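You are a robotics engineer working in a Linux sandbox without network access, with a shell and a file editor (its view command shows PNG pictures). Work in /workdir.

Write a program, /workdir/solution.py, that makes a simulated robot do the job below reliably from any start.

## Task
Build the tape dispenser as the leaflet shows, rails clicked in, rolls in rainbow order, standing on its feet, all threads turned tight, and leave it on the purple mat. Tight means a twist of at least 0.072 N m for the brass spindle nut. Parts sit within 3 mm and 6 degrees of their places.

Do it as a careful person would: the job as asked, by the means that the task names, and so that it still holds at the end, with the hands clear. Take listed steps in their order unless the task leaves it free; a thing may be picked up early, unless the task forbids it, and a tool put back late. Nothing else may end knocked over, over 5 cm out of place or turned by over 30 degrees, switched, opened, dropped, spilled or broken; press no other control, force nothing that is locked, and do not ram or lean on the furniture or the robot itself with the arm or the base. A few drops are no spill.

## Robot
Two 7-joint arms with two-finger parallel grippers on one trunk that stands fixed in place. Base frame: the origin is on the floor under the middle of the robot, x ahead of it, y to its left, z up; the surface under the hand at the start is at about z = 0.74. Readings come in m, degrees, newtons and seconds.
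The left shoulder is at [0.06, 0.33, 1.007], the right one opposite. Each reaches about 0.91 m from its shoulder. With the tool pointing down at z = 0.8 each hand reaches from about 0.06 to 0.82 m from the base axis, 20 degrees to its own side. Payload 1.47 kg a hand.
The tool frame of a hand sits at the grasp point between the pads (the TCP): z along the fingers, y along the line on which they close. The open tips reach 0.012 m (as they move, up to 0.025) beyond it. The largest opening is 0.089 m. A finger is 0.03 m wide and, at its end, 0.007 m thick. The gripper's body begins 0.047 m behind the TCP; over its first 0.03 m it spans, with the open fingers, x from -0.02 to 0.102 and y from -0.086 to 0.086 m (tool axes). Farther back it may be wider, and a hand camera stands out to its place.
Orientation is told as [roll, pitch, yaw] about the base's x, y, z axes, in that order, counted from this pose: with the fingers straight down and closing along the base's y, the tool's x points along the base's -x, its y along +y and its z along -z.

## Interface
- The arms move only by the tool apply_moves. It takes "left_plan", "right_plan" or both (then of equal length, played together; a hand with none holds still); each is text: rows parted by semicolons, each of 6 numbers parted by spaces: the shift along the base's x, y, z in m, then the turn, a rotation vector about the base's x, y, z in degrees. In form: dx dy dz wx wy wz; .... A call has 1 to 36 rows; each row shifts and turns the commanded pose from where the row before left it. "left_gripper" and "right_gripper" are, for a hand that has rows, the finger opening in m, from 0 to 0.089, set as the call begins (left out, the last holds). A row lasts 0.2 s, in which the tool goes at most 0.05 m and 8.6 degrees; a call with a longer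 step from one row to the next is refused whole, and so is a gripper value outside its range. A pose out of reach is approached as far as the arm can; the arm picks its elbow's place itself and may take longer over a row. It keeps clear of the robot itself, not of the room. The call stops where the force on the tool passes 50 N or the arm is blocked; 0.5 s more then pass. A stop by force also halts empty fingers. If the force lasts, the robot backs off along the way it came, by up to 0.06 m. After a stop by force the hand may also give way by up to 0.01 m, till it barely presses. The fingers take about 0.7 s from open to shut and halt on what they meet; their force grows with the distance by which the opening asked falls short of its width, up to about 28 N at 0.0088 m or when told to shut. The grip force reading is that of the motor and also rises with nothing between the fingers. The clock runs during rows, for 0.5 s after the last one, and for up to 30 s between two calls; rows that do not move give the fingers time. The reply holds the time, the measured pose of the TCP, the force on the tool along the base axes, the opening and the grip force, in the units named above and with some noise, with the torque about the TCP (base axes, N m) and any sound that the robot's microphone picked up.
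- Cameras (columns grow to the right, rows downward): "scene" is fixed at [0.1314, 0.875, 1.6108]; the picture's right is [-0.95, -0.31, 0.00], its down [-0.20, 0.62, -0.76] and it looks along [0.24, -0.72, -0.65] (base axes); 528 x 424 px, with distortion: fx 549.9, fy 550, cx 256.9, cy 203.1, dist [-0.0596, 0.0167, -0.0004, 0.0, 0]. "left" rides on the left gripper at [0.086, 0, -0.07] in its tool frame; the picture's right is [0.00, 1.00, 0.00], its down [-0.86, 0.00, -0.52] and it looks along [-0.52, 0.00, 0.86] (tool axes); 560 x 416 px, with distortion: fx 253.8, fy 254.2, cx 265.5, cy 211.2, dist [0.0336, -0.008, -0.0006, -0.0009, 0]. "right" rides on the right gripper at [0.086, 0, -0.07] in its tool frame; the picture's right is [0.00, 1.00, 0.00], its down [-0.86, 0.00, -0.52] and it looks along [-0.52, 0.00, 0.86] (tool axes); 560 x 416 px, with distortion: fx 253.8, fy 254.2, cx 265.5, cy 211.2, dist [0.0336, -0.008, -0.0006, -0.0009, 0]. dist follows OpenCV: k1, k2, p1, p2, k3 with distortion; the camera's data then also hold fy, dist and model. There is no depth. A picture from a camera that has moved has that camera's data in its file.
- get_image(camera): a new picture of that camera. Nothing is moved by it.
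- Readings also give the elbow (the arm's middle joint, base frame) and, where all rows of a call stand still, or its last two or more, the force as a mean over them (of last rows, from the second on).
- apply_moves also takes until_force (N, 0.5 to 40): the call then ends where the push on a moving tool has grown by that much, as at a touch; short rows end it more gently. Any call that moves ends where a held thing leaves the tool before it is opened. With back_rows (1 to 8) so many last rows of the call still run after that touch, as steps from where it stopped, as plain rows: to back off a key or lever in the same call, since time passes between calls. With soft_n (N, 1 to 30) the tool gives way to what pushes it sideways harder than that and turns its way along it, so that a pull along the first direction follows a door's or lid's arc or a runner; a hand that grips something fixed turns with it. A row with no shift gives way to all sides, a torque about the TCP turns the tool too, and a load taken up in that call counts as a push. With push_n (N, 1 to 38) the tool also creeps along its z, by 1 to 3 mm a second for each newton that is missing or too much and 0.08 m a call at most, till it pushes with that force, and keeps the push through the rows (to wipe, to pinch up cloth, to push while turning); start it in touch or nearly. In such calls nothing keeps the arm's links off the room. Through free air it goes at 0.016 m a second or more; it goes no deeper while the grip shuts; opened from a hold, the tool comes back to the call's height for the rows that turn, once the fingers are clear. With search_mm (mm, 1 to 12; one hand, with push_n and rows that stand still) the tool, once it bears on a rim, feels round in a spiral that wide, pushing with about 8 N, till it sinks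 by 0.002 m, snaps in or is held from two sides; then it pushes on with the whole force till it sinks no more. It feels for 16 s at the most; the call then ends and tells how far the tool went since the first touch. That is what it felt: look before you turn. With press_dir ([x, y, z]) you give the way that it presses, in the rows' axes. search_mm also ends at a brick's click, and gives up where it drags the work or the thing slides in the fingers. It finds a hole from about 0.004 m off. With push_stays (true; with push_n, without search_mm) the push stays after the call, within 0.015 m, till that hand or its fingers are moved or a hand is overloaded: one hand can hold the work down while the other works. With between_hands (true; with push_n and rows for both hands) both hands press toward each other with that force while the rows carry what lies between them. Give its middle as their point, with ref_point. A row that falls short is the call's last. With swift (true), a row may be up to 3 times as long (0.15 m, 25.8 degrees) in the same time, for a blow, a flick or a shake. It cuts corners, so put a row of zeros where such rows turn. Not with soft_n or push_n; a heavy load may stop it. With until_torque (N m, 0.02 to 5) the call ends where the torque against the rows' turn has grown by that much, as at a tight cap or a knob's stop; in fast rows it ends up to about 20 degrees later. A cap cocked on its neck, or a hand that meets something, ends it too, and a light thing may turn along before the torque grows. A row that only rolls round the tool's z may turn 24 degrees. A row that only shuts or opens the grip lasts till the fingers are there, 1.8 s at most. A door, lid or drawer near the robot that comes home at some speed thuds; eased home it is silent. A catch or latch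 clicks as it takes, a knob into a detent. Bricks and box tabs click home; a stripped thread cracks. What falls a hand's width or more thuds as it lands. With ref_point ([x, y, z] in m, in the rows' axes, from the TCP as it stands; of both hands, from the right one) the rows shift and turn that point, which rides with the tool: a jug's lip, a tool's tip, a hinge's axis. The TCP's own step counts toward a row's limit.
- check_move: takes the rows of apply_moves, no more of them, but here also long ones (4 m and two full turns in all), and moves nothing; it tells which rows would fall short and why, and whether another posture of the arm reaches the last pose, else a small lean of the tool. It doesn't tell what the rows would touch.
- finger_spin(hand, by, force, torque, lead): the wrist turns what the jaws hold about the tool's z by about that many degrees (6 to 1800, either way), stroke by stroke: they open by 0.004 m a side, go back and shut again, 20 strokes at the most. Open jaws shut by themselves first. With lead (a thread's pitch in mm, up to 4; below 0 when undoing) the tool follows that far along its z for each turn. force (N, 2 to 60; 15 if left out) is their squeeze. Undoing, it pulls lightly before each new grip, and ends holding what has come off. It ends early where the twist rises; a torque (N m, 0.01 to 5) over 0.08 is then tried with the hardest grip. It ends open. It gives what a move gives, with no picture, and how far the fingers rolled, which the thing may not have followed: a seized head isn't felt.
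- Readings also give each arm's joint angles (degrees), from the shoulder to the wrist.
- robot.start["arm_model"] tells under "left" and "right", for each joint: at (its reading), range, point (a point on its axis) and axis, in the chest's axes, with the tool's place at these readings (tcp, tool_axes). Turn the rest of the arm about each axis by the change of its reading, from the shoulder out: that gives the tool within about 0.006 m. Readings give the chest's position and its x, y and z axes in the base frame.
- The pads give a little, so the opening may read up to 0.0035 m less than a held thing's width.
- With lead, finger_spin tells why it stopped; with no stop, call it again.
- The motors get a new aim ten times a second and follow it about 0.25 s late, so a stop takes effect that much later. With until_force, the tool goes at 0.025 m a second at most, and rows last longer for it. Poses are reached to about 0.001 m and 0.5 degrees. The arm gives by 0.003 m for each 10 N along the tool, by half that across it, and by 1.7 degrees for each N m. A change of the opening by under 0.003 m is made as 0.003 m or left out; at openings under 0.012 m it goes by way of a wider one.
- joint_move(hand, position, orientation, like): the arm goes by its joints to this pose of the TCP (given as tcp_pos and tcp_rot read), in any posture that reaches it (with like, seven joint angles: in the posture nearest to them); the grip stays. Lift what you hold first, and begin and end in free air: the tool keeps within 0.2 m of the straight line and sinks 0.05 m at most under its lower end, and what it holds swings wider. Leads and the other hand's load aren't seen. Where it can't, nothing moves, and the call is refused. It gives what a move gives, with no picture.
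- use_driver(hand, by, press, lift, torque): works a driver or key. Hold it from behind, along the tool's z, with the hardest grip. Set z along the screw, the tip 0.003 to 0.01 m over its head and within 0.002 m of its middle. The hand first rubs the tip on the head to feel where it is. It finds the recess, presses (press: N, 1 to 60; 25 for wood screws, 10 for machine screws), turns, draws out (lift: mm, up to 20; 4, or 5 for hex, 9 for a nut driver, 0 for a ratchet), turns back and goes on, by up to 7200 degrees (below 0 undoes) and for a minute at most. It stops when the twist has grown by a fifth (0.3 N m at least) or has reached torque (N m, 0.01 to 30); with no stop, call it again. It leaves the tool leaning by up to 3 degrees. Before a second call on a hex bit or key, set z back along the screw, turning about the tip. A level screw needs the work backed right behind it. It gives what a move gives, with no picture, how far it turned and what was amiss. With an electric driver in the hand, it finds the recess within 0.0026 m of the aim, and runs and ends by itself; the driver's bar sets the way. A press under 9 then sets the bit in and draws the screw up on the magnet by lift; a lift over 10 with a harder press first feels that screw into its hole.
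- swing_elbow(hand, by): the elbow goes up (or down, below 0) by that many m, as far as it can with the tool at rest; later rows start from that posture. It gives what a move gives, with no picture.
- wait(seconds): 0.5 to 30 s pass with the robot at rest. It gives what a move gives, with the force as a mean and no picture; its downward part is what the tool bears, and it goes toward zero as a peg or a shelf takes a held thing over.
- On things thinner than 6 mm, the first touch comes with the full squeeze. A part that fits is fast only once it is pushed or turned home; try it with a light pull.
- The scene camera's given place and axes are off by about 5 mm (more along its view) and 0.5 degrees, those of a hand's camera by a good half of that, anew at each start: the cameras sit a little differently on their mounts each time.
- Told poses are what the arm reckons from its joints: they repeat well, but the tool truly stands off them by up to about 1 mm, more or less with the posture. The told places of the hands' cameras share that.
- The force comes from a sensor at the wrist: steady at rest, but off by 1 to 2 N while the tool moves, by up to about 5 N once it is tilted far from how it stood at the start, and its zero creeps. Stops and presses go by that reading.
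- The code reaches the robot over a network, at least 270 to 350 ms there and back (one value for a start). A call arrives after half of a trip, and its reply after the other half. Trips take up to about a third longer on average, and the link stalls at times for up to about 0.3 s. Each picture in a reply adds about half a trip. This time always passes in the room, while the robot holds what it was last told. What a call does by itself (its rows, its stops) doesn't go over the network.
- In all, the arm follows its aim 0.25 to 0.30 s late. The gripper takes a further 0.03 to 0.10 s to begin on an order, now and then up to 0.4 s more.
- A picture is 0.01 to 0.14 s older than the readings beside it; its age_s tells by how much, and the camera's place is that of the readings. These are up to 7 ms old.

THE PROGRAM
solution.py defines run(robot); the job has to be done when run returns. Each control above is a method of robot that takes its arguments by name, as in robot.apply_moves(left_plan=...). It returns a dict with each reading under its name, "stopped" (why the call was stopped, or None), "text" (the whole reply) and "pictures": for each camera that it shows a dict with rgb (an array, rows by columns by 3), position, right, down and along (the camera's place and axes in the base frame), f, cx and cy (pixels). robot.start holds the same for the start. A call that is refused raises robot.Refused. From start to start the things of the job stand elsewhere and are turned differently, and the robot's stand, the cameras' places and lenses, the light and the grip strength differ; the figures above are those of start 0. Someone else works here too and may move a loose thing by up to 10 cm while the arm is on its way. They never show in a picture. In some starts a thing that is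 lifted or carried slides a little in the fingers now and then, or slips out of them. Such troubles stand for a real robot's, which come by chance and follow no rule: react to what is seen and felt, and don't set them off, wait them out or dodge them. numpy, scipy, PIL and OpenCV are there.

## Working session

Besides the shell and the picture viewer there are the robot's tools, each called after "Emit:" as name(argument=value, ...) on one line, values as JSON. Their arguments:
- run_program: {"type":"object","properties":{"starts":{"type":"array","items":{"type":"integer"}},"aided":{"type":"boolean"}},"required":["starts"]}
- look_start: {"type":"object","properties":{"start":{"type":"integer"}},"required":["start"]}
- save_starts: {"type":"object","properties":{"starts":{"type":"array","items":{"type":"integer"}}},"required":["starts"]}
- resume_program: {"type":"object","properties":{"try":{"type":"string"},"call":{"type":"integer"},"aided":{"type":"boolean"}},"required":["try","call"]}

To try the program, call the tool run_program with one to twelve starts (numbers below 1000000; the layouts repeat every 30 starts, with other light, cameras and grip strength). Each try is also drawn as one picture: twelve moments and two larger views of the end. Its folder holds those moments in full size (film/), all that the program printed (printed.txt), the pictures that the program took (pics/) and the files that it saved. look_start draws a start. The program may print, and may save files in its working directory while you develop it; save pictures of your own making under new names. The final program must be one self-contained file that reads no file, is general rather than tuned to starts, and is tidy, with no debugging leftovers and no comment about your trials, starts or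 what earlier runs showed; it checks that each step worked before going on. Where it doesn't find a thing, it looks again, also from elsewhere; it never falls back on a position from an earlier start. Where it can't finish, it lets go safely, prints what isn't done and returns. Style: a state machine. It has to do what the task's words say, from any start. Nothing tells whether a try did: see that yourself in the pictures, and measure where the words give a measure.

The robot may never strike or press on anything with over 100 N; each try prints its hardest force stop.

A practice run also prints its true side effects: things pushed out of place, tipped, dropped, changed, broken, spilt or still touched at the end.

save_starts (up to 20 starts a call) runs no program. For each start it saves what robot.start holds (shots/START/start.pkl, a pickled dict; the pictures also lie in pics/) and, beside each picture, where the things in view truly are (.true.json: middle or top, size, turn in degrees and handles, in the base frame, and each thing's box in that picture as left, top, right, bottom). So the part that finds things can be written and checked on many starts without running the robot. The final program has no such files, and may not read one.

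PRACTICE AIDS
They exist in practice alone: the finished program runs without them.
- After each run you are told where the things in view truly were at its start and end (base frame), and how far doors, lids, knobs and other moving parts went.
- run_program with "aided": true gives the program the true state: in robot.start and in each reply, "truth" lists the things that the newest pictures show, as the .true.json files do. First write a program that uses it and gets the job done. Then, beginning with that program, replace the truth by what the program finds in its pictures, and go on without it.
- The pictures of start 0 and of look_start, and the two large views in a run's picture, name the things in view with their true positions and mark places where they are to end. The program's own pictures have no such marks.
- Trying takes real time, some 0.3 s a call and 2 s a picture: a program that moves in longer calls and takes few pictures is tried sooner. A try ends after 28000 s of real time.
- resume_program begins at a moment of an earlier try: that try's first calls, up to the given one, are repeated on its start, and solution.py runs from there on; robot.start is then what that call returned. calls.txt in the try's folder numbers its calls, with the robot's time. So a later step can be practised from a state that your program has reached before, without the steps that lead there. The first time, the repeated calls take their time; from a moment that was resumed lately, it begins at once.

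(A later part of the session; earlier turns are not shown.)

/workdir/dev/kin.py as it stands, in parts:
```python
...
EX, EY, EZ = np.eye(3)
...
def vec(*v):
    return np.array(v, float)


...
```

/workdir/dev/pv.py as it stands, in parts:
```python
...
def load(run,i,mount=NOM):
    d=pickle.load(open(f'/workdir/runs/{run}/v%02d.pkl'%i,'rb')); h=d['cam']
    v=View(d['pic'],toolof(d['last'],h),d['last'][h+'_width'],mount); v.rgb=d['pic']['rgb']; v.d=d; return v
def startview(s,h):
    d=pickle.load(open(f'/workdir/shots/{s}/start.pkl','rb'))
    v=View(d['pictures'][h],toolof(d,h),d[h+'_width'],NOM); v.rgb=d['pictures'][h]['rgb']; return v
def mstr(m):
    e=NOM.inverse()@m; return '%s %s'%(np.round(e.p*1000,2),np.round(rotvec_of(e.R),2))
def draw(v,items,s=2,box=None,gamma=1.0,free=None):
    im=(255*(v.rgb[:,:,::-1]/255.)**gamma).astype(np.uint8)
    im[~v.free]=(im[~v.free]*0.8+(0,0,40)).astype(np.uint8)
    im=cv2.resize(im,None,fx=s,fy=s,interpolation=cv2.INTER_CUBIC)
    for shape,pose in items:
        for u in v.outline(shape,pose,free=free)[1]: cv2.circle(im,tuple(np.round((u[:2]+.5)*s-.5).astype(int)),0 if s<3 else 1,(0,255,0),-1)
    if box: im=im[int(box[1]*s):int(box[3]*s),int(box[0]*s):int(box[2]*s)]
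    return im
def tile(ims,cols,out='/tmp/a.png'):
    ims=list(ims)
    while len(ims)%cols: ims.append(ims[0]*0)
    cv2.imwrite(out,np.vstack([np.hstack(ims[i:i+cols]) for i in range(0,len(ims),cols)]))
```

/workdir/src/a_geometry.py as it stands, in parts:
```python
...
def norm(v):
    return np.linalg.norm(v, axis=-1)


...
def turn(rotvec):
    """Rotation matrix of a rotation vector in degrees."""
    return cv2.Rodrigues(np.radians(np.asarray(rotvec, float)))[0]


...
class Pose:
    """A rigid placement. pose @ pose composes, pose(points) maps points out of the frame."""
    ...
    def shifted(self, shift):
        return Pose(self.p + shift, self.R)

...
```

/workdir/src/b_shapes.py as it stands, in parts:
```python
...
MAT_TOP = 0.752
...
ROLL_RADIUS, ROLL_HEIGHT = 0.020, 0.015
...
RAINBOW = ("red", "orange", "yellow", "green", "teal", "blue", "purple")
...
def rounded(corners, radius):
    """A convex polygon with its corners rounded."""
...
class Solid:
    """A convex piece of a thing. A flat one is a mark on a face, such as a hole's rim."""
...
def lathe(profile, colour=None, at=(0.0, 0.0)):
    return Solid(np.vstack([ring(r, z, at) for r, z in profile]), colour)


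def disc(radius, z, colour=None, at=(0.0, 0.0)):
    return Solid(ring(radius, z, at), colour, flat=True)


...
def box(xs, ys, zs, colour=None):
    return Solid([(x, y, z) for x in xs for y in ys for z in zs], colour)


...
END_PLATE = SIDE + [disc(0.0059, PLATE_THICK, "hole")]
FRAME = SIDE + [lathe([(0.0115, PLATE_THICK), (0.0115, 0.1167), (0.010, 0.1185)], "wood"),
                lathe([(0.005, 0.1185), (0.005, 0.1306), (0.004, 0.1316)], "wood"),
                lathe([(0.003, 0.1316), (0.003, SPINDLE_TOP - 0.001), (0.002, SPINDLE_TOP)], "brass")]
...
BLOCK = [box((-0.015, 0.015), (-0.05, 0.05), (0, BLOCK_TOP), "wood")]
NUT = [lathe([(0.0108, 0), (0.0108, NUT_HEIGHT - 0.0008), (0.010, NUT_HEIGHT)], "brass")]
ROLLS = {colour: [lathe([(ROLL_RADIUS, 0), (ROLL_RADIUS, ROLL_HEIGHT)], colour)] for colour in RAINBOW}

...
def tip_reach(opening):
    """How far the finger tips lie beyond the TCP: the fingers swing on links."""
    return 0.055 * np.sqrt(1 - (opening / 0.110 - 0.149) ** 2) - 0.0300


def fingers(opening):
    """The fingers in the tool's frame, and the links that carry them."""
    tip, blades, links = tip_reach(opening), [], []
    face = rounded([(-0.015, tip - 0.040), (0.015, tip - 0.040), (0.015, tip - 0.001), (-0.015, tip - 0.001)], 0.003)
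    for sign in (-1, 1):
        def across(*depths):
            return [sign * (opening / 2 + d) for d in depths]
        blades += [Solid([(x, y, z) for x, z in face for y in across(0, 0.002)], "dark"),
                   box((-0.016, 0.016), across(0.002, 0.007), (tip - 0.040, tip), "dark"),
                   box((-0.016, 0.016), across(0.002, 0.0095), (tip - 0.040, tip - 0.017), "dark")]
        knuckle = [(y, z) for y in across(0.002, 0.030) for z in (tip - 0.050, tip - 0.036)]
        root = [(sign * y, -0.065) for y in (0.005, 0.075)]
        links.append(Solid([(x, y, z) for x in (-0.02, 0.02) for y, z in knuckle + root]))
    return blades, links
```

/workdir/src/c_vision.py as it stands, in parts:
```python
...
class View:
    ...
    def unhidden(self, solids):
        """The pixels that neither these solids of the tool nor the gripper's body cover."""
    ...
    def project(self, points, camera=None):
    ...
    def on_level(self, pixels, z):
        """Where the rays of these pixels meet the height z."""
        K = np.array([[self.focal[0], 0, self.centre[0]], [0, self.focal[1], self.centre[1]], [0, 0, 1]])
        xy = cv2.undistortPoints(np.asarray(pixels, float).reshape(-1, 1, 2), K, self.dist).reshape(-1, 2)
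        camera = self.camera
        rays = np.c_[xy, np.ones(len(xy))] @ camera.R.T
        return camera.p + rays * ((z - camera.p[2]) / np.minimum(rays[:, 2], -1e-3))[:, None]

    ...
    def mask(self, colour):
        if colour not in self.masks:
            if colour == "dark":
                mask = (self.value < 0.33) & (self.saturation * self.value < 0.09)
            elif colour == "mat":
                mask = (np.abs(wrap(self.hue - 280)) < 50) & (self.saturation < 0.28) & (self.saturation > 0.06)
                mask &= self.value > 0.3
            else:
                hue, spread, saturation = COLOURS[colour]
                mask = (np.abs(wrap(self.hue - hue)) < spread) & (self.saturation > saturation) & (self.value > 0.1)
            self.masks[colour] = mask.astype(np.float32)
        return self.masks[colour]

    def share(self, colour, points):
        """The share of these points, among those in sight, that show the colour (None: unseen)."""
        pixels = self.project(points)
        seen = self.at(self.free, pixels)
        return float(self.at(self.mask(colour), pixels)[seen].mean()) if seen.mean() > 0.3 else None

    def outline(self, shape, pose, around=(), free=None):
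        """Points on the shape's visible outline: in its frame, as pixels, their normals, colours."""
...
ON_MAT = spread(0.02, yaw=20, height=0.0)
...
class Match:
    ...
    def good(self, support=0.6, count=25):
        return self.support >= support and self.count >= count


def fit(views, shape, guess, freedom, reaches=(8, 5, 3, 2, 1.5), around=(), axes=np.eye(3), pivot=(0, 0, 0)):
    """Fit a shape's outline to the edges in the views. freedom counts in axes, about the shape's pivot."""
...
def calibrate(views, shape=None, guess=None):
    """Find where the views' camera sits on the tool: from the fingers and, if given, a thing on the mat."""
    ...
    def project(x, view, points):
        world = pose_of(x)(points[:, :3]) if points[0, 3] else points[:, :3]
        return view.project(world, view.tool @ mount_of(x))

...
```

View /tmp/a.png

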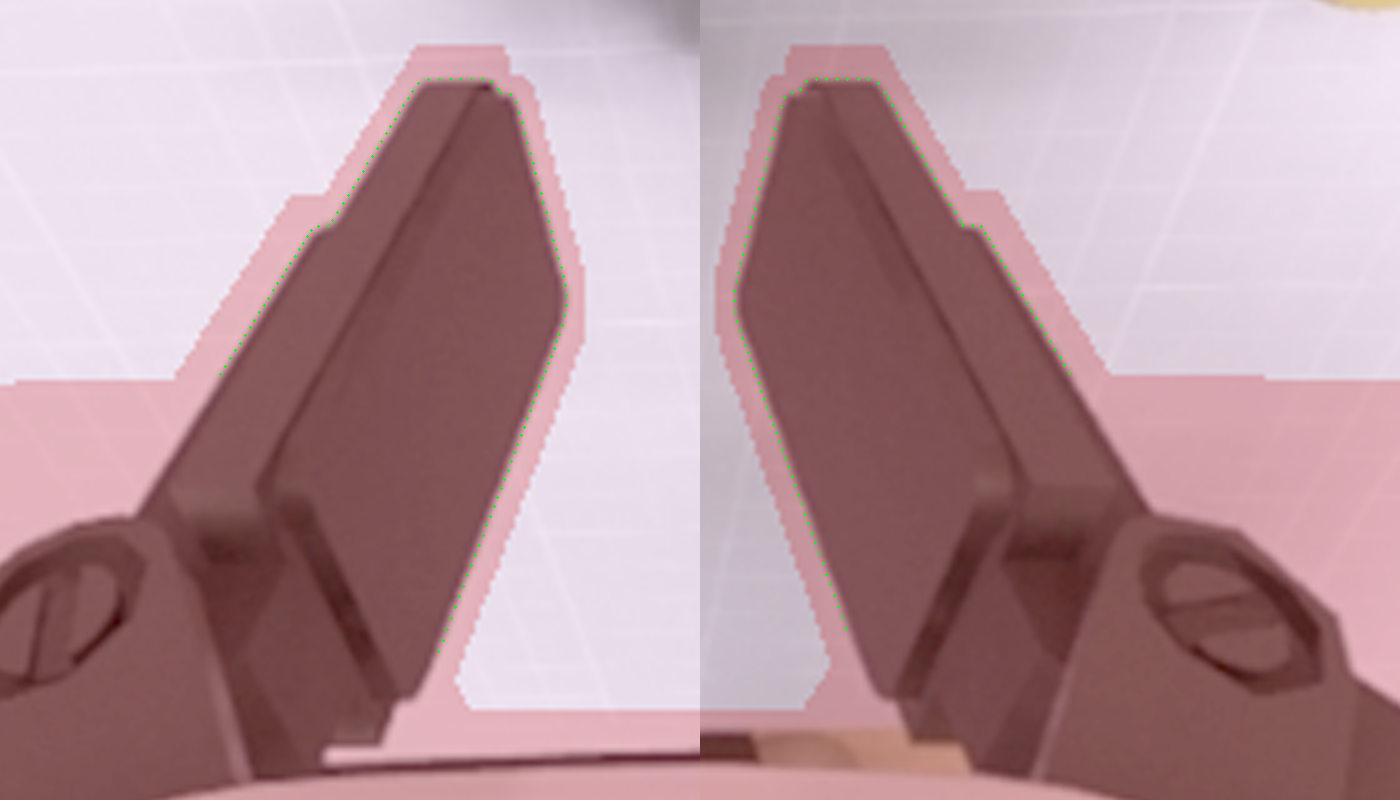

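```bash
cd /workdir && python - <<'E'
import re
s=open('src/b_shapes.py').read()
i=s.index('def fingers(opening)')
s=s[:i]+'''def fingers(opening):
    """The fingers in the tool's frame, and the links that carry them."""
    tip, blades, links = tip_reach(opening), [], []
    root = tip - 0.040
    pad = rounded([(-0.0149, root), (0.0149, root), (0.0149, tip - 0.0015), (-0.0149, tip - 0.0015)], 0.0032)
    back = rounded([(-0.0156, root), (0.0156, root), (0.0156, tip), (-0.0156, tip)], 0.004)
    for sign in (-1, 1):
        def across(*depths):
            return [sign * (opening / 2 + d) for d in depths]
        blades += [Solid([(x, y, z) for x, z in pad for y in across(0.0002, 0.0022)], "dark"),
                   Solid([(x, y, z) for x, z in back for y in across(0.0022, 0.0075)], "dark"),
                   box((-0.0062, 0.0062), across(0.0022, 0.0154), (root, tip - 0.0106), "dark")]
        knuckle = [(y, z) for y in across(0.002, 0.030) for z in (tip - 0.051, tip - 0.039)]
        pivots = [(sign * y, -0.065) for y in (0.005, 0.075)]
        links.append(Solid([(x, y, z) for x in (-0.018, 0.018) for y, z in knuckle + pivots]))
    return blades, links
'''
s=s.replace('- 0.0300\n','- 0.0290\n')
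open('src/b_shapes.py','w').write(s)
E
cat > /tmp/t3.py <<'E'
exec(open('/workdir/dev/pv.py').read())
for i in (6,7,8,10):
    v=load('005_start0',i); m,_=calibrate([v]); print(i,mstr(m.pose),m.support,m.count)
for i in (18,19,20,21):
    v=load('005_start0',i); m,_=calibrate([v]); print(i,mstr(m.pose),m.support,m.count)
ims=[]
for i in (22,23,24,26):
    v=load('005_start0',i,m.pose); bl,li=fingers(v.opening); print(v.opening,tip_reach(v.opening))
    ims.append(draw(v,[(bl,v.tool)],3,(145,205,385,385),0.45,free=v.unhidden(li)))
tile(ims,2)
E
python /tmp/t3.py
```

```text
6 [ 1.32 -0.38 -7.51] [ 0.    0.08 -0.03] 1.0 235
7 [ 1.29 -0.39 -7.47] [-0.    0.08 -0.04] 1.0 235
8 [ 1.31 -0.4  -7.47] [-0.    0.08 -0.04] 1.0 235
10 [ 1.32 -0.4  -7.48] [-0.01  0.07 -0.04] 1.0 235
18 [ 1.06  2.08 -5.09] [-0.12  0.11  0.05] 0.9875 240
19 [ 1.11  2.12 -5.11] [-0.09  0.09  0.07] 0.9291666666666667 240
20 [ 1.04  2.06 -5.05] [-0.11  0.11  0.04] 1.0 241
21 [ 1.03  2.1  -5.12] [-0.1   0.11  0.04] 0.9916666666666667 240
0.06 0.021492989364861336
0.0401 0.024707159438942587
0.0199 0.02597199264170801
0.0 0.025386045774628625
```

View /tmp/a.png

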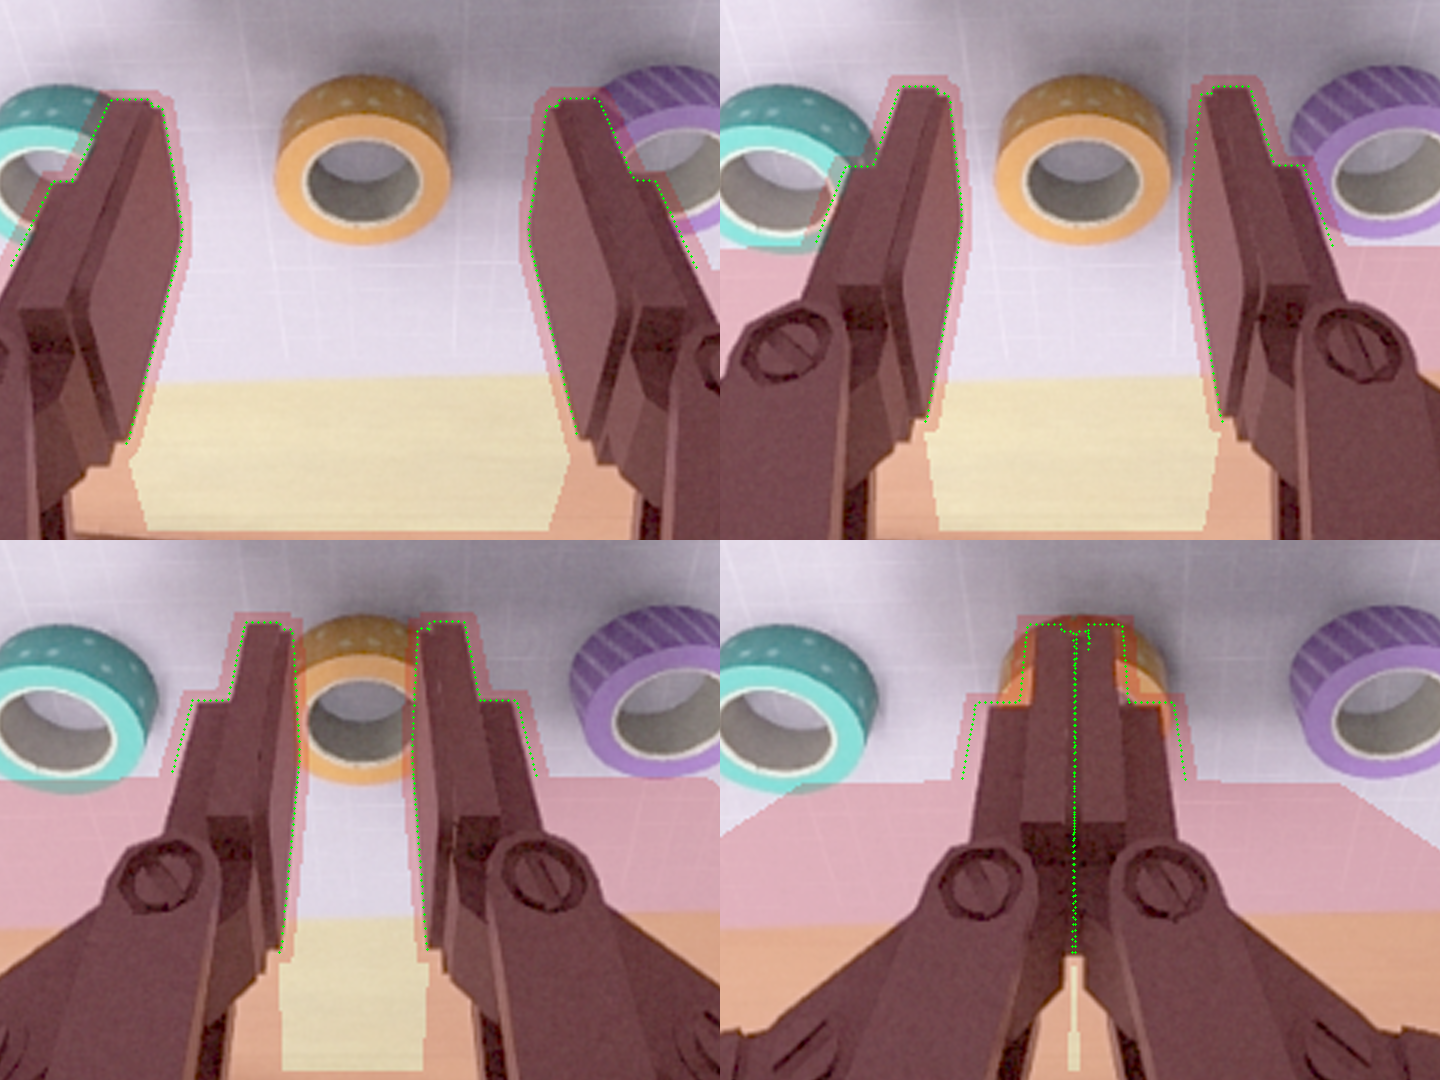

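```bash
cd /workdir && cat > /tmp/t4.py <<'E'
exec(open('/workdir/dev/pv.py').read())
for s in range(30):
    o=[]
    for h in ('left','right'):
        v=startview(s,h); m,_=calibrate([v]); o.append('%s %.2f %d'%(mstr(m.pose),m.support,m.count))
    print(s,' | '.join(o))
E
python /tmp/t4.py
```

```text
0 [ 1.06  2.06 -5.06] [-0.11  0.1   0.05] 0.99 241 | [ 1.37 -0.4  -7.44] [-0.01  0.05 -0.03] 0.98 236
1 [0.45 0.94 4.3 ] [ 0.07 -0.1   0.04] 0.98 242 | [1.63 0.74 2.23] [-0.09  0.02  0.02] 0.97 245
2 [0.54 0.87 0.9 ] [ 0.1  -0.04  0.06] 0.98 248 | [-0.97  0.03 -5.64] [-0.04 -0.13 -0.3 ] 1.00 240
3 [-0.97  0.1  -7.  ] [-0.05 -0.    0.06] 0.99 236 | [-0.3   0.41 -1.1 ] [0.06 0.13 0.  ] 0.99 248
4 [-2.05 -1.16  5.63] [ 0.1  -0.04  0.04] 0.99 238 | [ 2.1   0.64 -0.23] [0.09 0.06 0.01] 0.98 247
5 [-1.94  2.54 -6.83] [-0.01  0.08  0.12] 1.00 232 | [ 0.73  2.12 -0.12] [ 0.08 -0.01 -0.08] 0.98 248
6 [ 0.91 -4.24  7.09] [0.15 0.07 0.37] 0.98 229 | [-1.48  3.55 -3.78] [ 0.02 -0.07  0.19] 1.00 241
7 [ 3.49 -0.72 -6.19] [ 0.04 -0.06 -0.16] 0.96 242 | [-2.42  1.05 -2.45] [0.   0.19 0.16] 0.98 250
8 [1.   1.93 3.62] [ 0.05 -0.06 -0.15] 0.98 245 | [-1.64  0.37 -0.3 ] [-0.11  0.19  0.2 ] 1.00 248
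9 [-0.24  1.6   0.18] [0.03 0.13 0.37] 0.84 250 | [-1.04  1.13 -0.27] [ 0.07  0.08 -0.01] 1.00 247
10 [0.94 0.2  6.61] [ 0.07 -0.08 -0.02] 0.98 237 | [-2.14 -1.83  1.08] [0.09 0.06 0.12] 0.98 243
11 [ 0.46 -1.54  1.44] [0.09 0.14 0.16] 0.99 242 | [-0.63 -1.03  2.27] [-0.04  0.03 -0.  ] 0.99 244
12 [3.81 1.47 0.51] [0.03 0.26 0.16] 0.98 249 | [-1.02  0.16  6.95] [0.15 0.07 0.05] 0.98 235
13 [ 1.09  2.85 -4.1 ] [-0.01 -0.02 -0.01] 0.91 241 | [1.71 0.77 4.63] [ 0.15 -0.06 -0.08] 0.99 241
14 [-2.03  2.04  4.67] [ 0.08 -0.05  0.12] 0.99 242 | [ 3.34 -0.09 -2.57] [0.07 0.11 0.  ] 1.00 249
15 [ 1.23  1.09 -4.97] [-0.02 -0.01  0.05] 0.99 244 | [ 0.7   1.44 -2.36] [-0.04  0.11 -0.  ] 0.98 250
16 [ 1.46  0.3  -2.13] [0.   0.02 0.12] 0.99 248 | [-2.67  0.89  0.96] [-0.02  0.04  0.11] 0.98 246
17 [-0.31 -1.39  2.21] [0.14 0.08 0.24] 1.00 242 | [-0.79 -1.47  2.64] [-0.01  0.02  0.11] 0.98 241
18 [-1.09  2.96  0.11] [0.03 0.08 0.19] 0.97 251 | [-1.87  0.11  1.53] [-0.01 -0.01 -0.16] 0.98 243
19 [ 3.56 -2.58 -4.24] [0.03 0.13 0.02] 1.00 243 | [-0.58 -3.63  0.92] [ 0.15 -0.16 -0.26] 0.97 239
20 [ 1.39 -0.01 -0.15] [-0.01 -0.02  0.02] 0.97 247 | [-2.06 -3.09 -2.93] [ 0.05 -0.1  -0.35] 0.98 243
21 [ 1.    1.44 -5.05] [0.04 0.06 0.13] 1.00 242 | [-3.25 -0.46 -7.7 ] [0.07 0.06 0.05] 1.00 236
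22 [2.83 1.26 1.22] [-0.06  0.04 -0.14] 1.00 248 | [0.04 0.4  2.01] [ 0.1   0.04 -0.13] 0.98 245
23 [ 0.92  1.77 -1.61] [0.04 0.01 0.07] 1.00 250 | [-2.07  1.42 -1.76] [-0.03 -0.08 -0.27] 1.00 250
24 [0.44 3.61 0.91] [ 0.04  0.13 -0.05] 0.99 251 | [ 1.08  3.6  -2.49] [-0.02  0.01  0.09] 0.98 246
25 [ 1.14 -2.41  2.6 ] [0.01 0.07 0.06] 0.99 241 | [ 1.   -0.64 -3.  ] [0.01 0.15 0.1 ] 1.00 247
26 [-0.79 -0.16 -1.81] [ 0.13 -0.13 -0.27] 0.98 247 | [-0.09 -1.62  2.12] [ 0.09 -0.1  -0.18] 0.98 241
27 [0.13 1.12 1.25] [0.06 0.1  0.34] 0.99 248 | [ 2.35 -0.84 -2.02] [ 0.06  0.06 -0.06] 0.98 247
28 [ 4.19  0.58 -0.15] [ 0.18  0.1  -0.17] 0.97 246 | [2.39 1.52 0.39] [-0.03  0.02 -0.29] 0.98 249
29 [-1.54 -1.52  1.99] [0.11 0.02 0.02] 0.98 242 | [ 0.37 -3.05 -4.82] [ 0.11 -0.02 -0.11] 0.98 242
```

```bash
cd /workdir
cat > /tmp/t5.py <<'E'
exec(open('/workdir/dev/pv.py').read())
ims=[]
for s in (1,3,6,9,13,17,22,25):
    v=startview(s,'right'); calibrate([v])
    im=v.rgb[:,:,::-1].copy()
    m=np.zeros_like(im)
    for c,bgr in dict(mat=(90,60,80),wood=(40,80,140),brass=(0,200,200),red=(0,0,255),orange=(0,140,255),yellow=(0,255,255),green=(0,255,0),teal=(200,200,0),blue=(255,0,0),purple=(255,0,160)).items():
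        m[v.mask(c)>0]=bgr
    ims+= [im[:300],m[:300]]
tile(ims,4)
im=cv2.imread('/tmp/a.png'); cv2.imwrite('/tmp/a.png',cv2.resize(im,None,fx=.85,fy=.85,interpolation=cv2.INTER_AREA))
E
python /tmp/t5.py; sed -n 1,30p runs/005_start0/printed.txt | cut -c1-110
```

```text
jm [0.3  0.42 1.  ] left [0.3001, 0.4198, 1.0002] [0.1, 0.1, -179.8] F [-0.3, -0.2, 0.4] T [0.03, -0.04, 0.0] 
     q [-20.6 -45.2   0.  148.6   0.   76.6 -20.6] [-19.8, -45.2, -0.7, 148.6, -0.3, 76.5, -20.0]
jm [ 0.432 -0.179  0.95 ] right [0.4325, -0.1794, 0.9504] [0.0, 0.2, 179.9] F [-0.2, -0.2, -0.3] T [0.03, -0.0
     q [ 22.1 -11.8   0.  132.5   0.   59.4  22.1] [23.3, -11.9, -1.2, 132.5, -0.4, 59.2, 22.5]
rows right [0.4323, -0.1793, 0.9506] [0.0, 0.2, 180.0] F [-0.1, -0.2, 0.1] T [0.02, -0.01, 0.0] w 0.0888 0.1 N
rows right [0.4323, -0.1793, 0.9506] [0.0, 0.2, 180.0] F [0.1, 0.0, 0.2] T [-0.01, 0.03, 0.0] w 0.0888 0.0 Non
+x.5 right [0.4323, -0.1793, 0.9506] [0.0, 0.2, 180.0] F [-0.1, 0.0, -0.1] T [-0.01, 0.0, 0.0] w 0.0888 0.1 No
+x.5 right [0.4334, -0.1789, 0.9506] [0.0, 0.2, 180.0] F [-0.3, -0.2, 0.0] T [0.01, -0.05, 0.01] w 0.0888 0.1 
+x.5 right [0.4334, -0.1789, 0.9505] [0.0, 0.2, 180.0] F [-0.3, -0.4, 0.2] T [0.05, -0.04, 0.01] w 0.0888 0.1 
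+x.5 right [0.4334, -0.1789, 0.9506] [0.0, 0.2, 180.0] F [-0.2, -0.1, -0.2] T [0.0, -0.02, 0.01] w 0.0888 0.0 
-x.5 right [0.4334, -0.1789, 0.9506] [0.0, 0.2, 180.0] F [-0.2, -0.2, 0.2] T [0.02, -0.02, 0.01] w 0.0888 0.1 
-x.5 right [0.4334, -0.1789, 0.9506] [0.0, 0.2, 180.0] F [-0.2, -0.1, 0.2] T [0.01, -0.02, 0.01] w 0.0888 0.1 
-x.5 right [0.4324, -0.1791, 0.9505] [0.0, 0.2, 180.0] F [-0.1, -0.6, -0.2] T [0.08, -0.01, 0.0] w 0.0888 0.1 
-x.5 right [0.4324, -0.1791, 0.9506] [0.0, 0.2, 180.0] F [-0.1, 0.0, 0.0] T [-0.02, -0.01, 0.0] w 0.0888 0.0 N
+y.5 right [0.432, -0.1781, 0.9505] [0.0, 0.2, 180.0] F [-0.2, -0.4, 0.1] T [0.06, -0.03, 0.01] w 0.0888 0.1 N
+y.5 right [0.432, -0.1783, 0.9504] [0.0, 0.2, 180.0] F [0.1, -0.4, 0.2] T [0.06, 0.01, 0.0] w 0.0888 0.1 None
+y.5 right [0.4317, -0.1774, 0.9505] [0.0, 0.2, 180.0] F [-0.3, -0.2, -0.2] T [0.02, -0.04, 0.0] w 0.0888 0.0 
-y.5 right [0.4322, -0.1784, 0.9506] [0.0, 0.2, 179.9] F [0.3, -0.1, 0.1] T [0.0, 0.05, 0.0] w 0.0888 0.0 None
-y.5 right [0.4321, -0.1783, 0.9506] [0.0, 0.2, 180.0] F [0.0, -0.3, 0.1] T [0.03, 0.0, 0.0] w 0.0888 0.1 None
-y.5 right [0.4322, -0.1793, 0.9505] [0.0, 0.2, 179.9] F [0.0, 0.0, 0.3] T [0.0, 0.0, -0.01] w 0.0888 0.2 None
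+p.2 right [0.4322, -0.1793, 0.9506] [0.2, -0.3, 179.9] F [-0.1, 0.1, 0.1] T [-0.02, -0.01, 0.0] w 0.0888 0.1 
+p.2 right [0.4322, -0.1792, 0.9505] [0.2, -0.3, 180.0] F [-0.1, 0.1, 0.2] T [-0.02, 0.0, 0.0] w 0.0888 0.1 No
+p.2 right [0.4322, -0.1792, 0.9505] [0.2, -0.3, 180.0] F [-0.1, 0.1, 0.1] T [-0.01, -0.02, 0.01] w 0.0888 0.1
-p.2 right [0.4322, -0.1792, 0.9505] [0.2, -0.3, 180.0] F [-0.1, 0.0, -0.2] T [-0.01, -0.02, 0.01] w 0.0888 0.
-p.2 right [0.4322, -0.1792, 0.9505] [0.2, -0.3, 180.0] F [-0.1, 0.2, 0.1] T [-0.04, -0.02, 0.0] w 0.0888 0.1 
-p.2 right [0.4322, -0.1792, 0.9505] [0.2, -0.3, 180.0] F [-0.1, 0.1, 0.1] T [-0.02, -0.01, 0.0] w 0.0888 0.0 
jm [ 0.432 -0.179  0.92 ] right [0.4321, -0.1788, 0.9196] [0.0, 0.3, -0.2] F [-0.1, 0.3, 0.0] T [-0.05, -0.01,
     q [  22.1   -9.7    0.   135.6   -0.    54.1 -157.9] [24.1, -9.5, -1.9, 135.3, -0.3, 54.4, -157.5]
rows right [0.4322, -0.1788, 0.9198] [0.0, 0.2, -0.3] F [-0.3, -0.1, -0.1] T [0.01, -0.04, 0.01] w 0.0888 0.1 
pic v00
```

View /tmp/a.png

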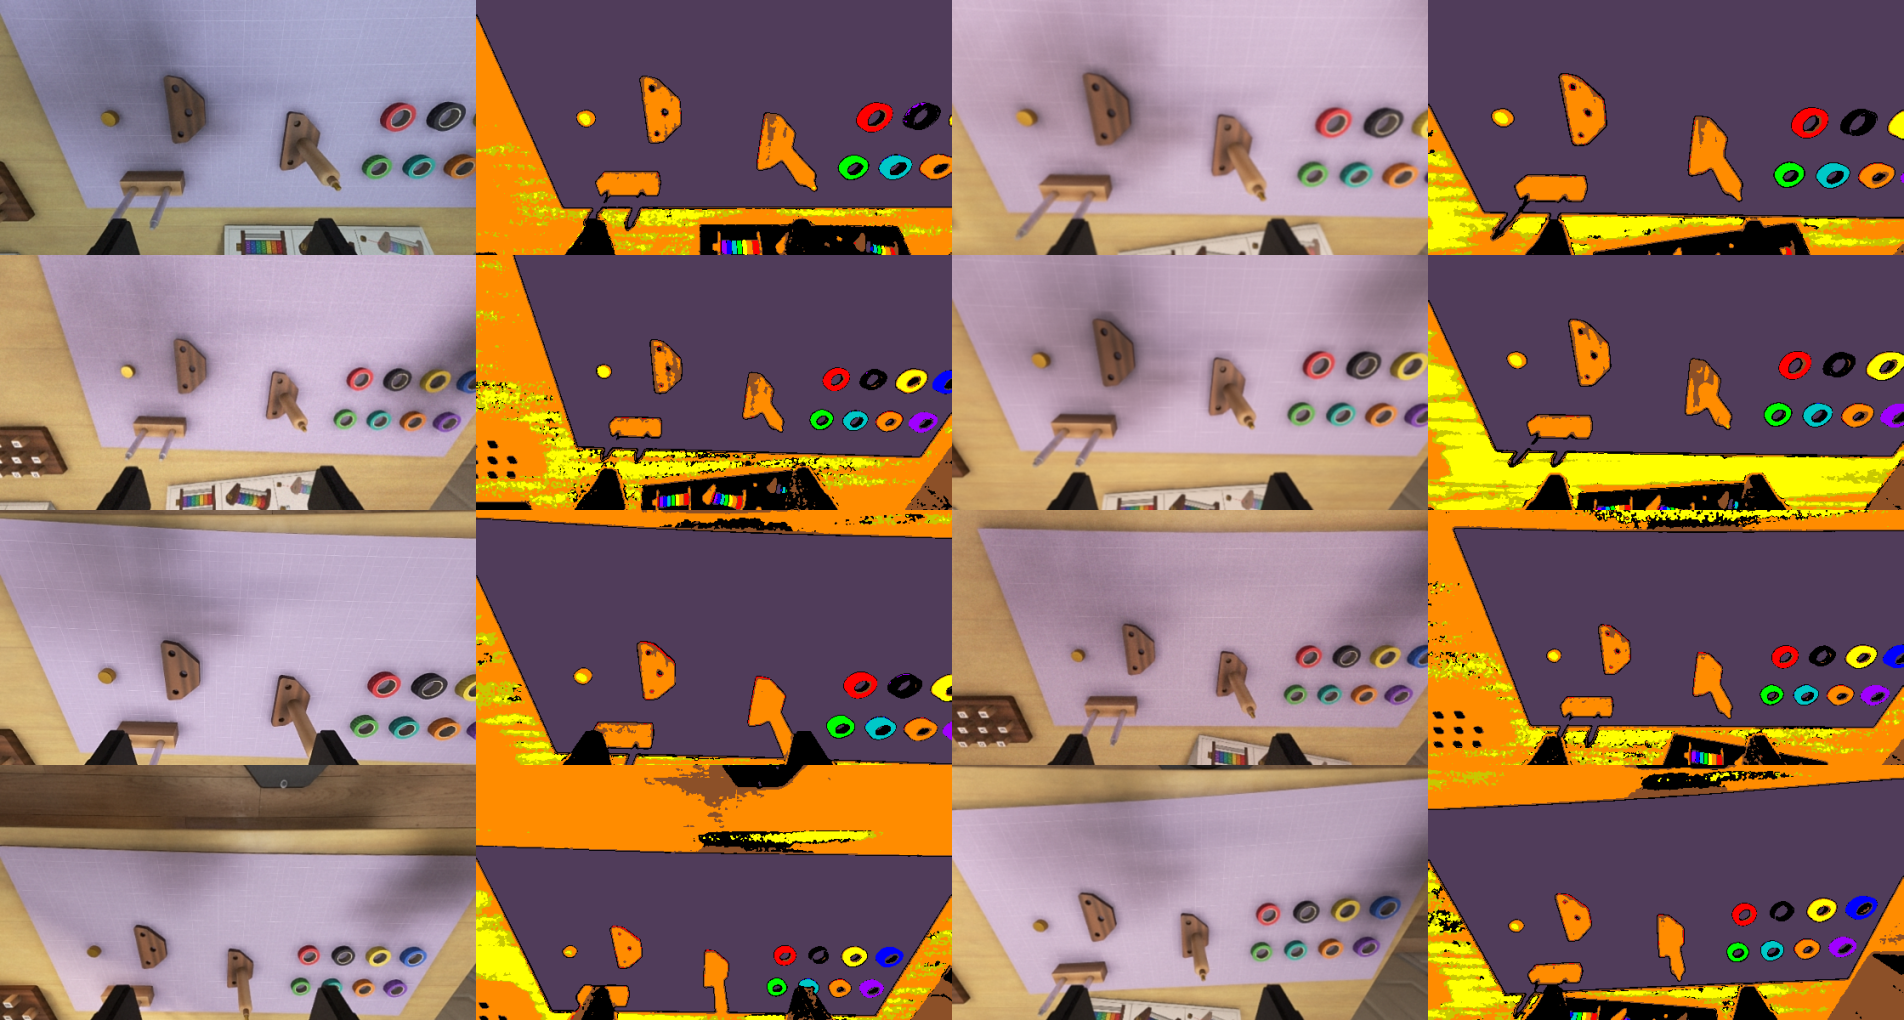

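```bash
cd /workdir && cat > src/d_search.py <<'E'
# ------------------------------------------------------------------------------- search


def template(view, shape, pose, colour):
    """Weights that favour the colour inside the shape and none around it, and their corner pixel."""
    hulls = [(s, cv2.convexHull(view.project(pose(s.vertices)).astype(np.float32))[:, 0]) for s in shape]
    corners = np.vstack([hull for _, hull in hulls])
    low = np.floor(corners.min(0)).astype(int) - 6
    width, height = np.minimum(np.ceil(corners.max(0)).astype(int) + 7 - low, 700)
    whole, coloured = np.zeros((2, height, width), np.uint8)
    for solid, hull in hulls:
        polygon = np.round((hull - low) * 16).astype(np.int32)
        cv2.fillConvexPoly(whole, polygon, 1, shift=4)
        cv2.fillConvexPoly(coloured, polygon, int(solid.colour == colour), shift=4)
    rim = cv2.dilate(whole, np.ones((11, 11))) - cv2.dilate(whole, np.ones((3, 3)))
    return (coloured / max(coloured.sum(), 1) - rim / max(rim.sum(), 1)).astype(np.float32), low


def likeness(view, shape, pose, colour, roam=0):
    """How well the colour fills the shape (1 at best) if it may roam by so many pixels, and its shift."""
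    weights, low = template(view, shape, pose, colour)
    size = np.array(weights.shape[::-1]) + 2 * roam
    evidence = ((view.mask(colour) - 0.5) * view.free).astype(np.float32)
    window = cv2.warpAffine(evidence, np.c_[np.eye(2), roam - low], tuple(int(n) for n in size))
    _, best, _, place = cv2.minMaxLoc(cv2.matchTemplate(window, weights, cv2.TM_CCORR))
    return best, np.array(place) - roam


def blobs(view, colour):
    """The middles, in pixels, of the patches of a colour on and at the mat."""
    mask = cv2.morphologyEx((view.mask(colour) * view.free * view.mat_area()).astype(np.uint8), cv2.MORPH_OPEN,
                            np.ones((2, 2)))
    _, _, stats, middles = cv2.connectedComponentsWithStats(mask)
    order = np.argsort(-stats[1:, cv2.CC_STAT_AREA])[:10] + 1
    return [middles[i] for i in order if stats[i, cv2.CC_STAT_AREA] >= 25]


def search(view, shape, colour, rests, allowed=lambda pose: True):
    """Find a shape that lies on the mat in one of the rest poses. Gives a Match or None."""
    middle = np.mean([solid.vertices.mean(0) for solid in shape if solid.colour == colour][:2], 0)
    guesses = []
    for blob in blobs(view, colour):
        tried = []
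        for rest in rests:
            level = MAT_TOP + rest(middle)[2]
            start = view.on_level(blob, level)[0]
            pose = rest.shifted(start - rest(middle))
            score, shift = likeness(view, shape, pose, colour, roam=24)
            tried.append((score, pose.shifted(view.on_level(blob + shift, level)[0] - start)))
        guesses += sorted(tried, key=lambda guess: -guess[0])[:2]
    best, best_score = None, 0.0
    for score, pose in sorted(guesses, key=lambda guess: -guess[0])[:6]:
        if score > 0.4 and allowed(pose):
            match = fit([view], shape, pose, ON_MAT)
            score = likeness(view, shape, match.pose, colour)[0]
            if score > 0.55 and match.good(0.5, 15) and score + match.support > best_score:
                best, best_score = match, score + match.support
                best.score = score
    return best


def yaws(step, span=360):
    return [Pose(R=turn(EZ * yaw)) for yaw in range(0, span, step)]
E
python - <<'E'
s=open('/workdir/src/c_vision.py').read()
s=s.replace('''    def share(self''','''    def mat_area(self):
        """The pixels within the mat's outline."""
        if "area" not in self.masks:
            mat = cv2.morphologyEx((self.mask("mat") * self.free).astype(np.uint8), cv2.MORPH_OPEN, np.ones((9, 9)))
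            _, labels, stats, _ = cv2.connectedComponentsWithStats(mat)
            sizes = stats[:, cv2.CC_STAT_AREA] * (np.arange(len(stats)) > 0)
            points = cv2.findNonZero((sizes[labels] > max(0.2 * sizes.max(), 2000)).astype(np.uint8))
            self.masks["area"] = np.zeros_like(mat)
            if points is not None:
                cv2.fillConvexPoly(self.masks["area"], cv2.convexHull(points), 1)
        return self.masks["area"]

    def share(self''')
s=s.replace('''& (self.value > 0.1)''','''& (self.value > 0.1)
                mask &= self.saturation * self.value > (0.12 if colour in RAINBOW else 0.05)''')
open('/workdir/src/c_vision.py','w').write(s)
s=open('/workdir/src/b_shapes.py').read()
s=s.replace('''ROLLS = {colour: [lathe([(ROLL_RADIUS, 0), (ROLL_RADIUS, ROLL_HEIGHT)], colour)] for colour in RAINBOW}''','''ROLLS = {colour: [lathe([(ROLL_RADIUS, 0), (ROLL_RADIUS, ROLL_HEIGHT)], colour), disc(0.0133, ROLL_HEIGHT)]
         for colour in RAINBOW}''')
open('/workdir/src/b_shapes.py','w').write(s)
E
cat > /tmp/t6.py <<'E'
exec(open('/workdir/dev/pv.py').read())
P={'dispenser frame':(FRAME,'wood',yaws(20)),'end plate':(END_PLATE,'wood',yaws(20)),'brass spindle nut':(NUT,'brass',yaws(360)),'block':(BLOCK,'wood',yaws(20,180))}
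for c in RAINBOW: P[c+' washi roll']=(ROLLS[c],c,yaws(360))
t0=time.time()
for s in range(30):
  for h in ('right','left'):
    v=startview(s,h); calibrate([v])
    T={}
    for hh in ('scene','left','right'):
        th=json.load(open(f'/workdir/shots/{s}/pics/000_{hh}.true.json'))['things']
        for t in th:
            if 'centre' in t: T[t['name']]=t['centre']
        r=[t['centre'] for t in th if t['name']=='tape rail']
        if len(r)==2: T['block']=np.mean(r,0)
    o=[]; fr=None
    for n,(sh,c,re) in P.items():
        m=search(v,sh,c,re,lambda p: fr is None or norm(p.p-fr.p)>0.05)
        if m is None: o.append(n[:3]+' -'); continue
        if n=='dispenser frame': fr=m.pose
        p=m.pose(vec(0,-0.003,0)) if n in('dispenser frame','end plate') else m.pose.p
        e=norm((p-T[n])[:2])*1000 if n in T else -1
        o.append('%s %s%.0f(%d,%d)'%(n[:3],'***' if e>5 else '',e,m.score*100,m.support*100))
    print(s,h[0],' '.join(o))
print(time.time()-t0)
E
python /tmp/t6.py
```

```text
0 r dis 2(85,96) end 1(85,100) bra 1(75,89) blo 2(81,94) red 1(87,92) ora 1(76,87) yel 2(59,95) gre 2(70,83) tea 1(84,82) blu - pur -
0 l dis - end - bra - blo - red 3(89,77) ora 3(78,96) yel 3(90,100) gre 3(68,88) tea 3(83,94) blu 3(98,93) pur 2(96,83)
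1 r dis 3(86,96) end 3(87,99) bra 2(75,100) blo 3(84,94) red 3(90,92) ora 4(60,98) yel - gre 4(70,89) tea 4(87,90) blu - pur -
1 l dis - end ***188(66,83) bra - blo - red 1(88,80) ora 2(79,93) yel 1(88,90) gre 1(69,90) tea 1(83,95) blu 1(99,95) pur 1(94,89)
2 r dis 3(78,96) end 3(77,100) bra 2(58,100) blo 3(57,96) red 2(81,85) ora 2(66,93) yel 2(71,98) gre 3(59,85) tea 3(75,83) blu 3(91,89) pur 3(90,81)
2 l dis 1(81,98) end - bra - blo - red 0(82,90) ora 1(69,92) yel 0(76,93) gre 1(64,90) tea 1(79,84) blu 0(96,88) pur 1(92,84)
3 r dis 1(85,97) end 1(86,99) bra 1(74,97) blo 2(83,93) red 1(90,91) ora 1(76,80) yel - gre 1(70,80) tea 1(83,79) blu - pur -
3 l dis 1(80,96) end 2(55,100) bra - blo - red 1(82,98) ora 1(65,98) yel 1(70,98) gre 1(59,96) tea 1(79,96) blu 1(94,95) pur 2(96,92)
4 r dis 1(88,95) end 1(89,100) bra 1(76,100) blo 1(83,91) red 1(91,91) ora 1(80,83) yel - gre 1(73,86) tea 1(86,90) blu - pur -
4 l dis - end - bra - blo - red 0(90,75) ora 0(79,83) yel 0(86,76) gre 1(67,78) tea 0(84,84) blu 0(95,71) pur 1(95,81)
5 r dis 1(85,98) end 0(85,100) bra 1(78,86) blo 1(81,94) red 1(85,90) ora - yel - gre 1(70,80) tea 2(82,88) blu - pur -
5 l dis 1(80,98) end - bra - blo - red 1(80,93) ora 1(67,96) yel 1(73,91) gre 1(64,93) tea 1(77,90) blu 1(95,94) pur 0(96,96)
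6 r dis 2(84,96) end 3(83,99) bra 2(72,88) blo 3(80,92) red 2(87,91) ora 4(71,95) yel 3(77,96) gre 3(69,90) tea 3(81,84) blu - pur 4(94,89)
6 l dis 1(84,98) end - bra - blo - red 0(88,93) ora 1(74,92) yel 1(77,87) gre 1(67,92) tea 1(80,97) blu 1(92,97) pur 1(97,98)
7 r dis 3(82,96) end 2(80,99) bra 3(66,100) blo 3(80,95) red 2(84,81) ora 3(67,87) yel 3(75,97) gre 2(62,81) tea 3(80,82) blu - pur 3(89,81)
7 l dis 1(80,97) end - bra - blo - red 0(82,88) ora 0(69,93) yel 0(75,95) gre 0(62,83) tea 0(79,88) blu 0(93,94) pur 1(94,76)
8 r dis - end 3(81,99) bra 4(66,100) blo 5(70,96) red 4(87,92) ora ***5(74,83) yel - gre 5(59,85) tea ***5(79,90) blu - pur -
8 l dis - end 1(67,100) bra - blo 0(57,93) red 0(83,93) ora 1(67,92) yel 1(73,100) gre 0(59,96) tea 0(75,81) blu 1(92,96) pur 1(97,81)
9 r dis 1(86,98) end 2(86,100) bra 1(77,96) blo 2(82,91) red 1(87,80) ora 2(75,88) yel 1(66,87) gre 2(70,81) tea 2(82,87) blu - pur 2(57,88)
9 l dis 2(83,99) end 2(71,100) bra ***131(58,56) blo - red 2(82,90) ora 2(62,94) yel 2(75,96) gre 2(60,82) tea 2(78,83) blu 2(88,87) pur 3(89,85)
10 r dis 0(84,97) end 1(86,98) bra 1(80,85) blo 1(81,90) red 0(86,82) ora 0(72,94) yel 0(75,92) gre 0(66,81) tea 0(83,86) blu - pur -
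10 l dis 2(61,100) end - bra - blo - red 2(89,84) ora 1(76,93) yel 1(89,100) gre 2(70,83) tea 1(84,96) blu 2(97,89) pur 1(87,78)
11 r dis 4(77,96) end 4(78,98) bra 3(61,100) blo ***138(55,53) red 3(86,95) ora 4(71,85) yel 3(78,92) gre - tea - blu 4(93,98) pur 5(92,93)
11 l dis 3(80,98) end - bra - blo - red 3(83,90) ora 4(70,96) yel 3(74,98) gre 4(60,98) tea 4(81,89) blu 3(94,98) pur 4(96,92)
12 r dis 3(77,95) end 2(78,100) bra 2(60,100) blo - red 2(82,79) ora 3(64,82) yel 2(71,91) gre - tea 3(62,79) blu - pur 4(90,80)
12 l dis - end 3(62,100) bra - blo - red 2(75,81) ora - yel 2(60,96) gre - tea 3(64,91) blu 2(84,83) pur 3(89,70)
13 r dis 2(64,100) end 1(84,100) bra 1(74,100) blo 1(63,97) red 2(90,96) ora 2(79,89) yel - gre 2(67,94) tea 2(84,98) blu - pur -
13 l dis 3(73,97) end - bra - blo - red 2(82,84) ora 1(64,85) yel 1(70,94) gre - tea 1(75,84) blu 1(91,88) pur 1(94,76)
14 r dis 1(82,96) end 1(81,100) bra 1(61,100) blo 2(72,98) red 2(84,90) ora 2(71,87) yel 2(77,98) gre 2(64,85) tea 2(82,87) blu 2(89,91) pur 3(94,82)
14 l dis 1(80,96) end - bra - blo - red 0(83,84) ora 0(70,90) yel 1(75,93) gre 0(62,85) tea 0(78,85) blu 0(94,89) pur 0(95,82)
15 r dis 2(82,97) end 2(84,82) bra 2(68,100) blo 2(83,92) red 2(88,89) ora - yel - gre 3(64,83) tea 2(74,84) blu - pur -
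15 l dis - end - bra - blo - red - ora - yel - gre - tea - blu - pur -
16 r dis 2(84,99) end 2(84,98) bra 2(67,100) blo 2(75,93) red 2(90,95) ora 3(80,88) yel 3(84,91) gre 3(79,92) tea 3(91,97) blu - pur 3(90,97)
16 l dis 1(62,98) end - bra - blo - red 2(83,88) ora 2(74,86) yel 1(81,92) gre 2(67,85) tea 2(83,86) blu 1(98,89) pur 1(97,91)
17 r dis 2(84,94) end 2(82,100) bra 1(68,100) blo 2(81,92) red 2(89,87) ora 2(74,87) yel 3(82,98) gre 2(70,88) tea 3(81,85) blu - pur 3(94,92)
17 l dis 1(81,98) end - bra - blo - red 1(82,86) ora 1(67,89) yel 1(76,95) gre 1(64,86) tea 1(78,91) blu 1(94,88) pur 0(96,90)
18 r dis 3(83,98) end 3(81,100) bra 4(68,100) blo ***5(60,92) red 3(87,86) ora 3(74,88) yel 3(81,97) gre - tea 3(75,83) blu 4(74,92) pur 3(94,87)
18 l dis 1(82,98) end - bra - blo ***184(62,60) red 1(84,90) ora 1(68,98) yel 1(76,95) gre 1(60,95) tea 1(77,90) blu 1(94,95) pur 1(96,90)
19 r dis 1(86,97) end 2(83,100) bra 2(65,100) blo 2(80,93) red 2(89,87) ora 2(77,94) yel 1(84,96) gre 2(70,86) tea 2(85,86) blu 2(70,96) pur 3(97,94)
19 l dis - end - bra - blo - red 1(88,64) ora 1(72,84) yel 1(81,72) gre 1(67,82) tea 2(76,88) blu 0(86,81) pur 0(75,75)
20 r dis 2(87,98) end 2(86,100) bra 2(78,96) blo 3(83,90) red 2(88,92) ora 3(79,83) yel - gre 3(70,94) tea 3(85,92) blu - pur -
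20 l dis 3(69,98) end - bra - blo - red 3(84,92) ora 3(74,97) yel 3(78,93) gre 3(63,87) tea 3(80,84) blu 3(91,88) pur 3(94,92)
21 r dis 0(81,96) end 0(80,100) bra 0(64,100) blo 0(68,95) red 0(86,89) ora 1(74,87) yel 0(76,95) gre 0(62,87) tea 1(81,88) blu 0(95,95) pur 1(92,80)
21 l dis 1(79,97) end - bra - blo - red 1(83,85) ora 1(70,100) yel 1(74,100) gre 1(61,91) tea 1(77,95) blu 1(93,95) pur 0(96,95)
22 r dis 1(82,96) end 1(80,99) bra 1(66,100) blo - red 0(83,91) ora 2(72,94) yel 1(79,98) gre 1(57,85) tea - blu 2(97,97) pur 2(94,91)
22 l dis 3(81,95) end - bra - blo ***170(65,52) red 3(81,93) ora 3(67,85) yel 3(75,94) gre 4(59,87) tea 4(76,84) blu 3(93,84) pur 3(91,87)
23 r dis 3(80,94) end 2(77,97) bra 2(55,100) blo 3(70,93) red 2(81,80) ora 2(62,84) yel 2(73,97) gre 3(59,85) tea 3(74,85) blu 2(90,97) pur 2(95,92)
23 l dis - end - bra - blo - red 2(89,77) ora 1(77,80) yel 1(84,81) gre 2(64,80) tea 2(83,84) blu 1(94,91) pur 1(95,80)
24 r dis 2(67,97) end 2(79,100) bra 1(67,100) blo 2(57,97) red 1(84,93) ora 2(74,87) yel - gre 2(65,85) tea 2(78,90) blu - pur -
24 l dis 2(71,99) end 3(64,100) bra - blo - red 1(76,100) ora 1(64,92) yel 1(72,96) gre 2(59,100) tea 2(73,96) blu 1(95,90) pur 2(94,98)
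25 r dis 2(83,96) end 2(80,99) bra 2(65,100) blo 1(72,91) red 2(86,88) ora 2(75,90) yel 2(77,96) gre 2(64,86) tea 2(81,85) blu 1(90,93) pur 2(93,88)
25 l dis 2(82,98) end - bra - blo - red 2(82,86) ora 2(70,93) yel 2(76,91) gre 2(64,92) tea 2(79,90) blu 1(95,94) pur 2(96,87)
26 r dis 3(84,97) end 2(83,100) bra 2(69,96) blo 2(81,93) red 4(90,90) ora 5(73,83) yel 5(76,93) gre 4(67,92) tea 4(84,89) blu - pur ***5(67,88)
26 l dis 0(82,96) end - bra - blo - red 1(86,86) ora 1(76,95) yel 1(80,92) gre 1(66,89) tea 1(83,84) blu 1(99,91) pur 1(98,90)
27 r dis 0(86,98) end 1(86,100) bra 1(74,100) blo 1(83,91) red 1(91,92) ora - yel - gre 0(73,92) tea 1(88,90) blu - pur -
27 l dis 3(81,95) end - bra - blo - red 3(79,81) ora 3(63,92) yel 2(69,96) gre 3(58,84) tea 3(76,83) blu 2(92,93) pur 3(90,89)
28 r dis 2(88,96) end 2(87,85) bra 1(82,69) blo 2(91,94) red - ora - yel - gre - tea - blu - pur -
28 l dis 2(82,96) end - bra - blo - red 2(85,87) ora 3(68,93) yel 2(76,98) gre 3(60,88) tea 3(78,86) blu 2(93,90) pur 2(94,80)
29 r dis 1(77,97) end 1(78,98) bra 1(56,100) blo 1(78,96) red 1(83,85) ora 2(63,83) yel 1(70,97) gre 1(55,81) tea 1(74,82) blu 2(91,83) pur 2(91,85)
29 l dis - end 4(72,100) bra - blo - red 1(76,92) ora 2(59,100) yel 2(65,98) gre - tea 1(70,87) blu 2(93,92) pur 2(93,85)
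54.08794403076172
```

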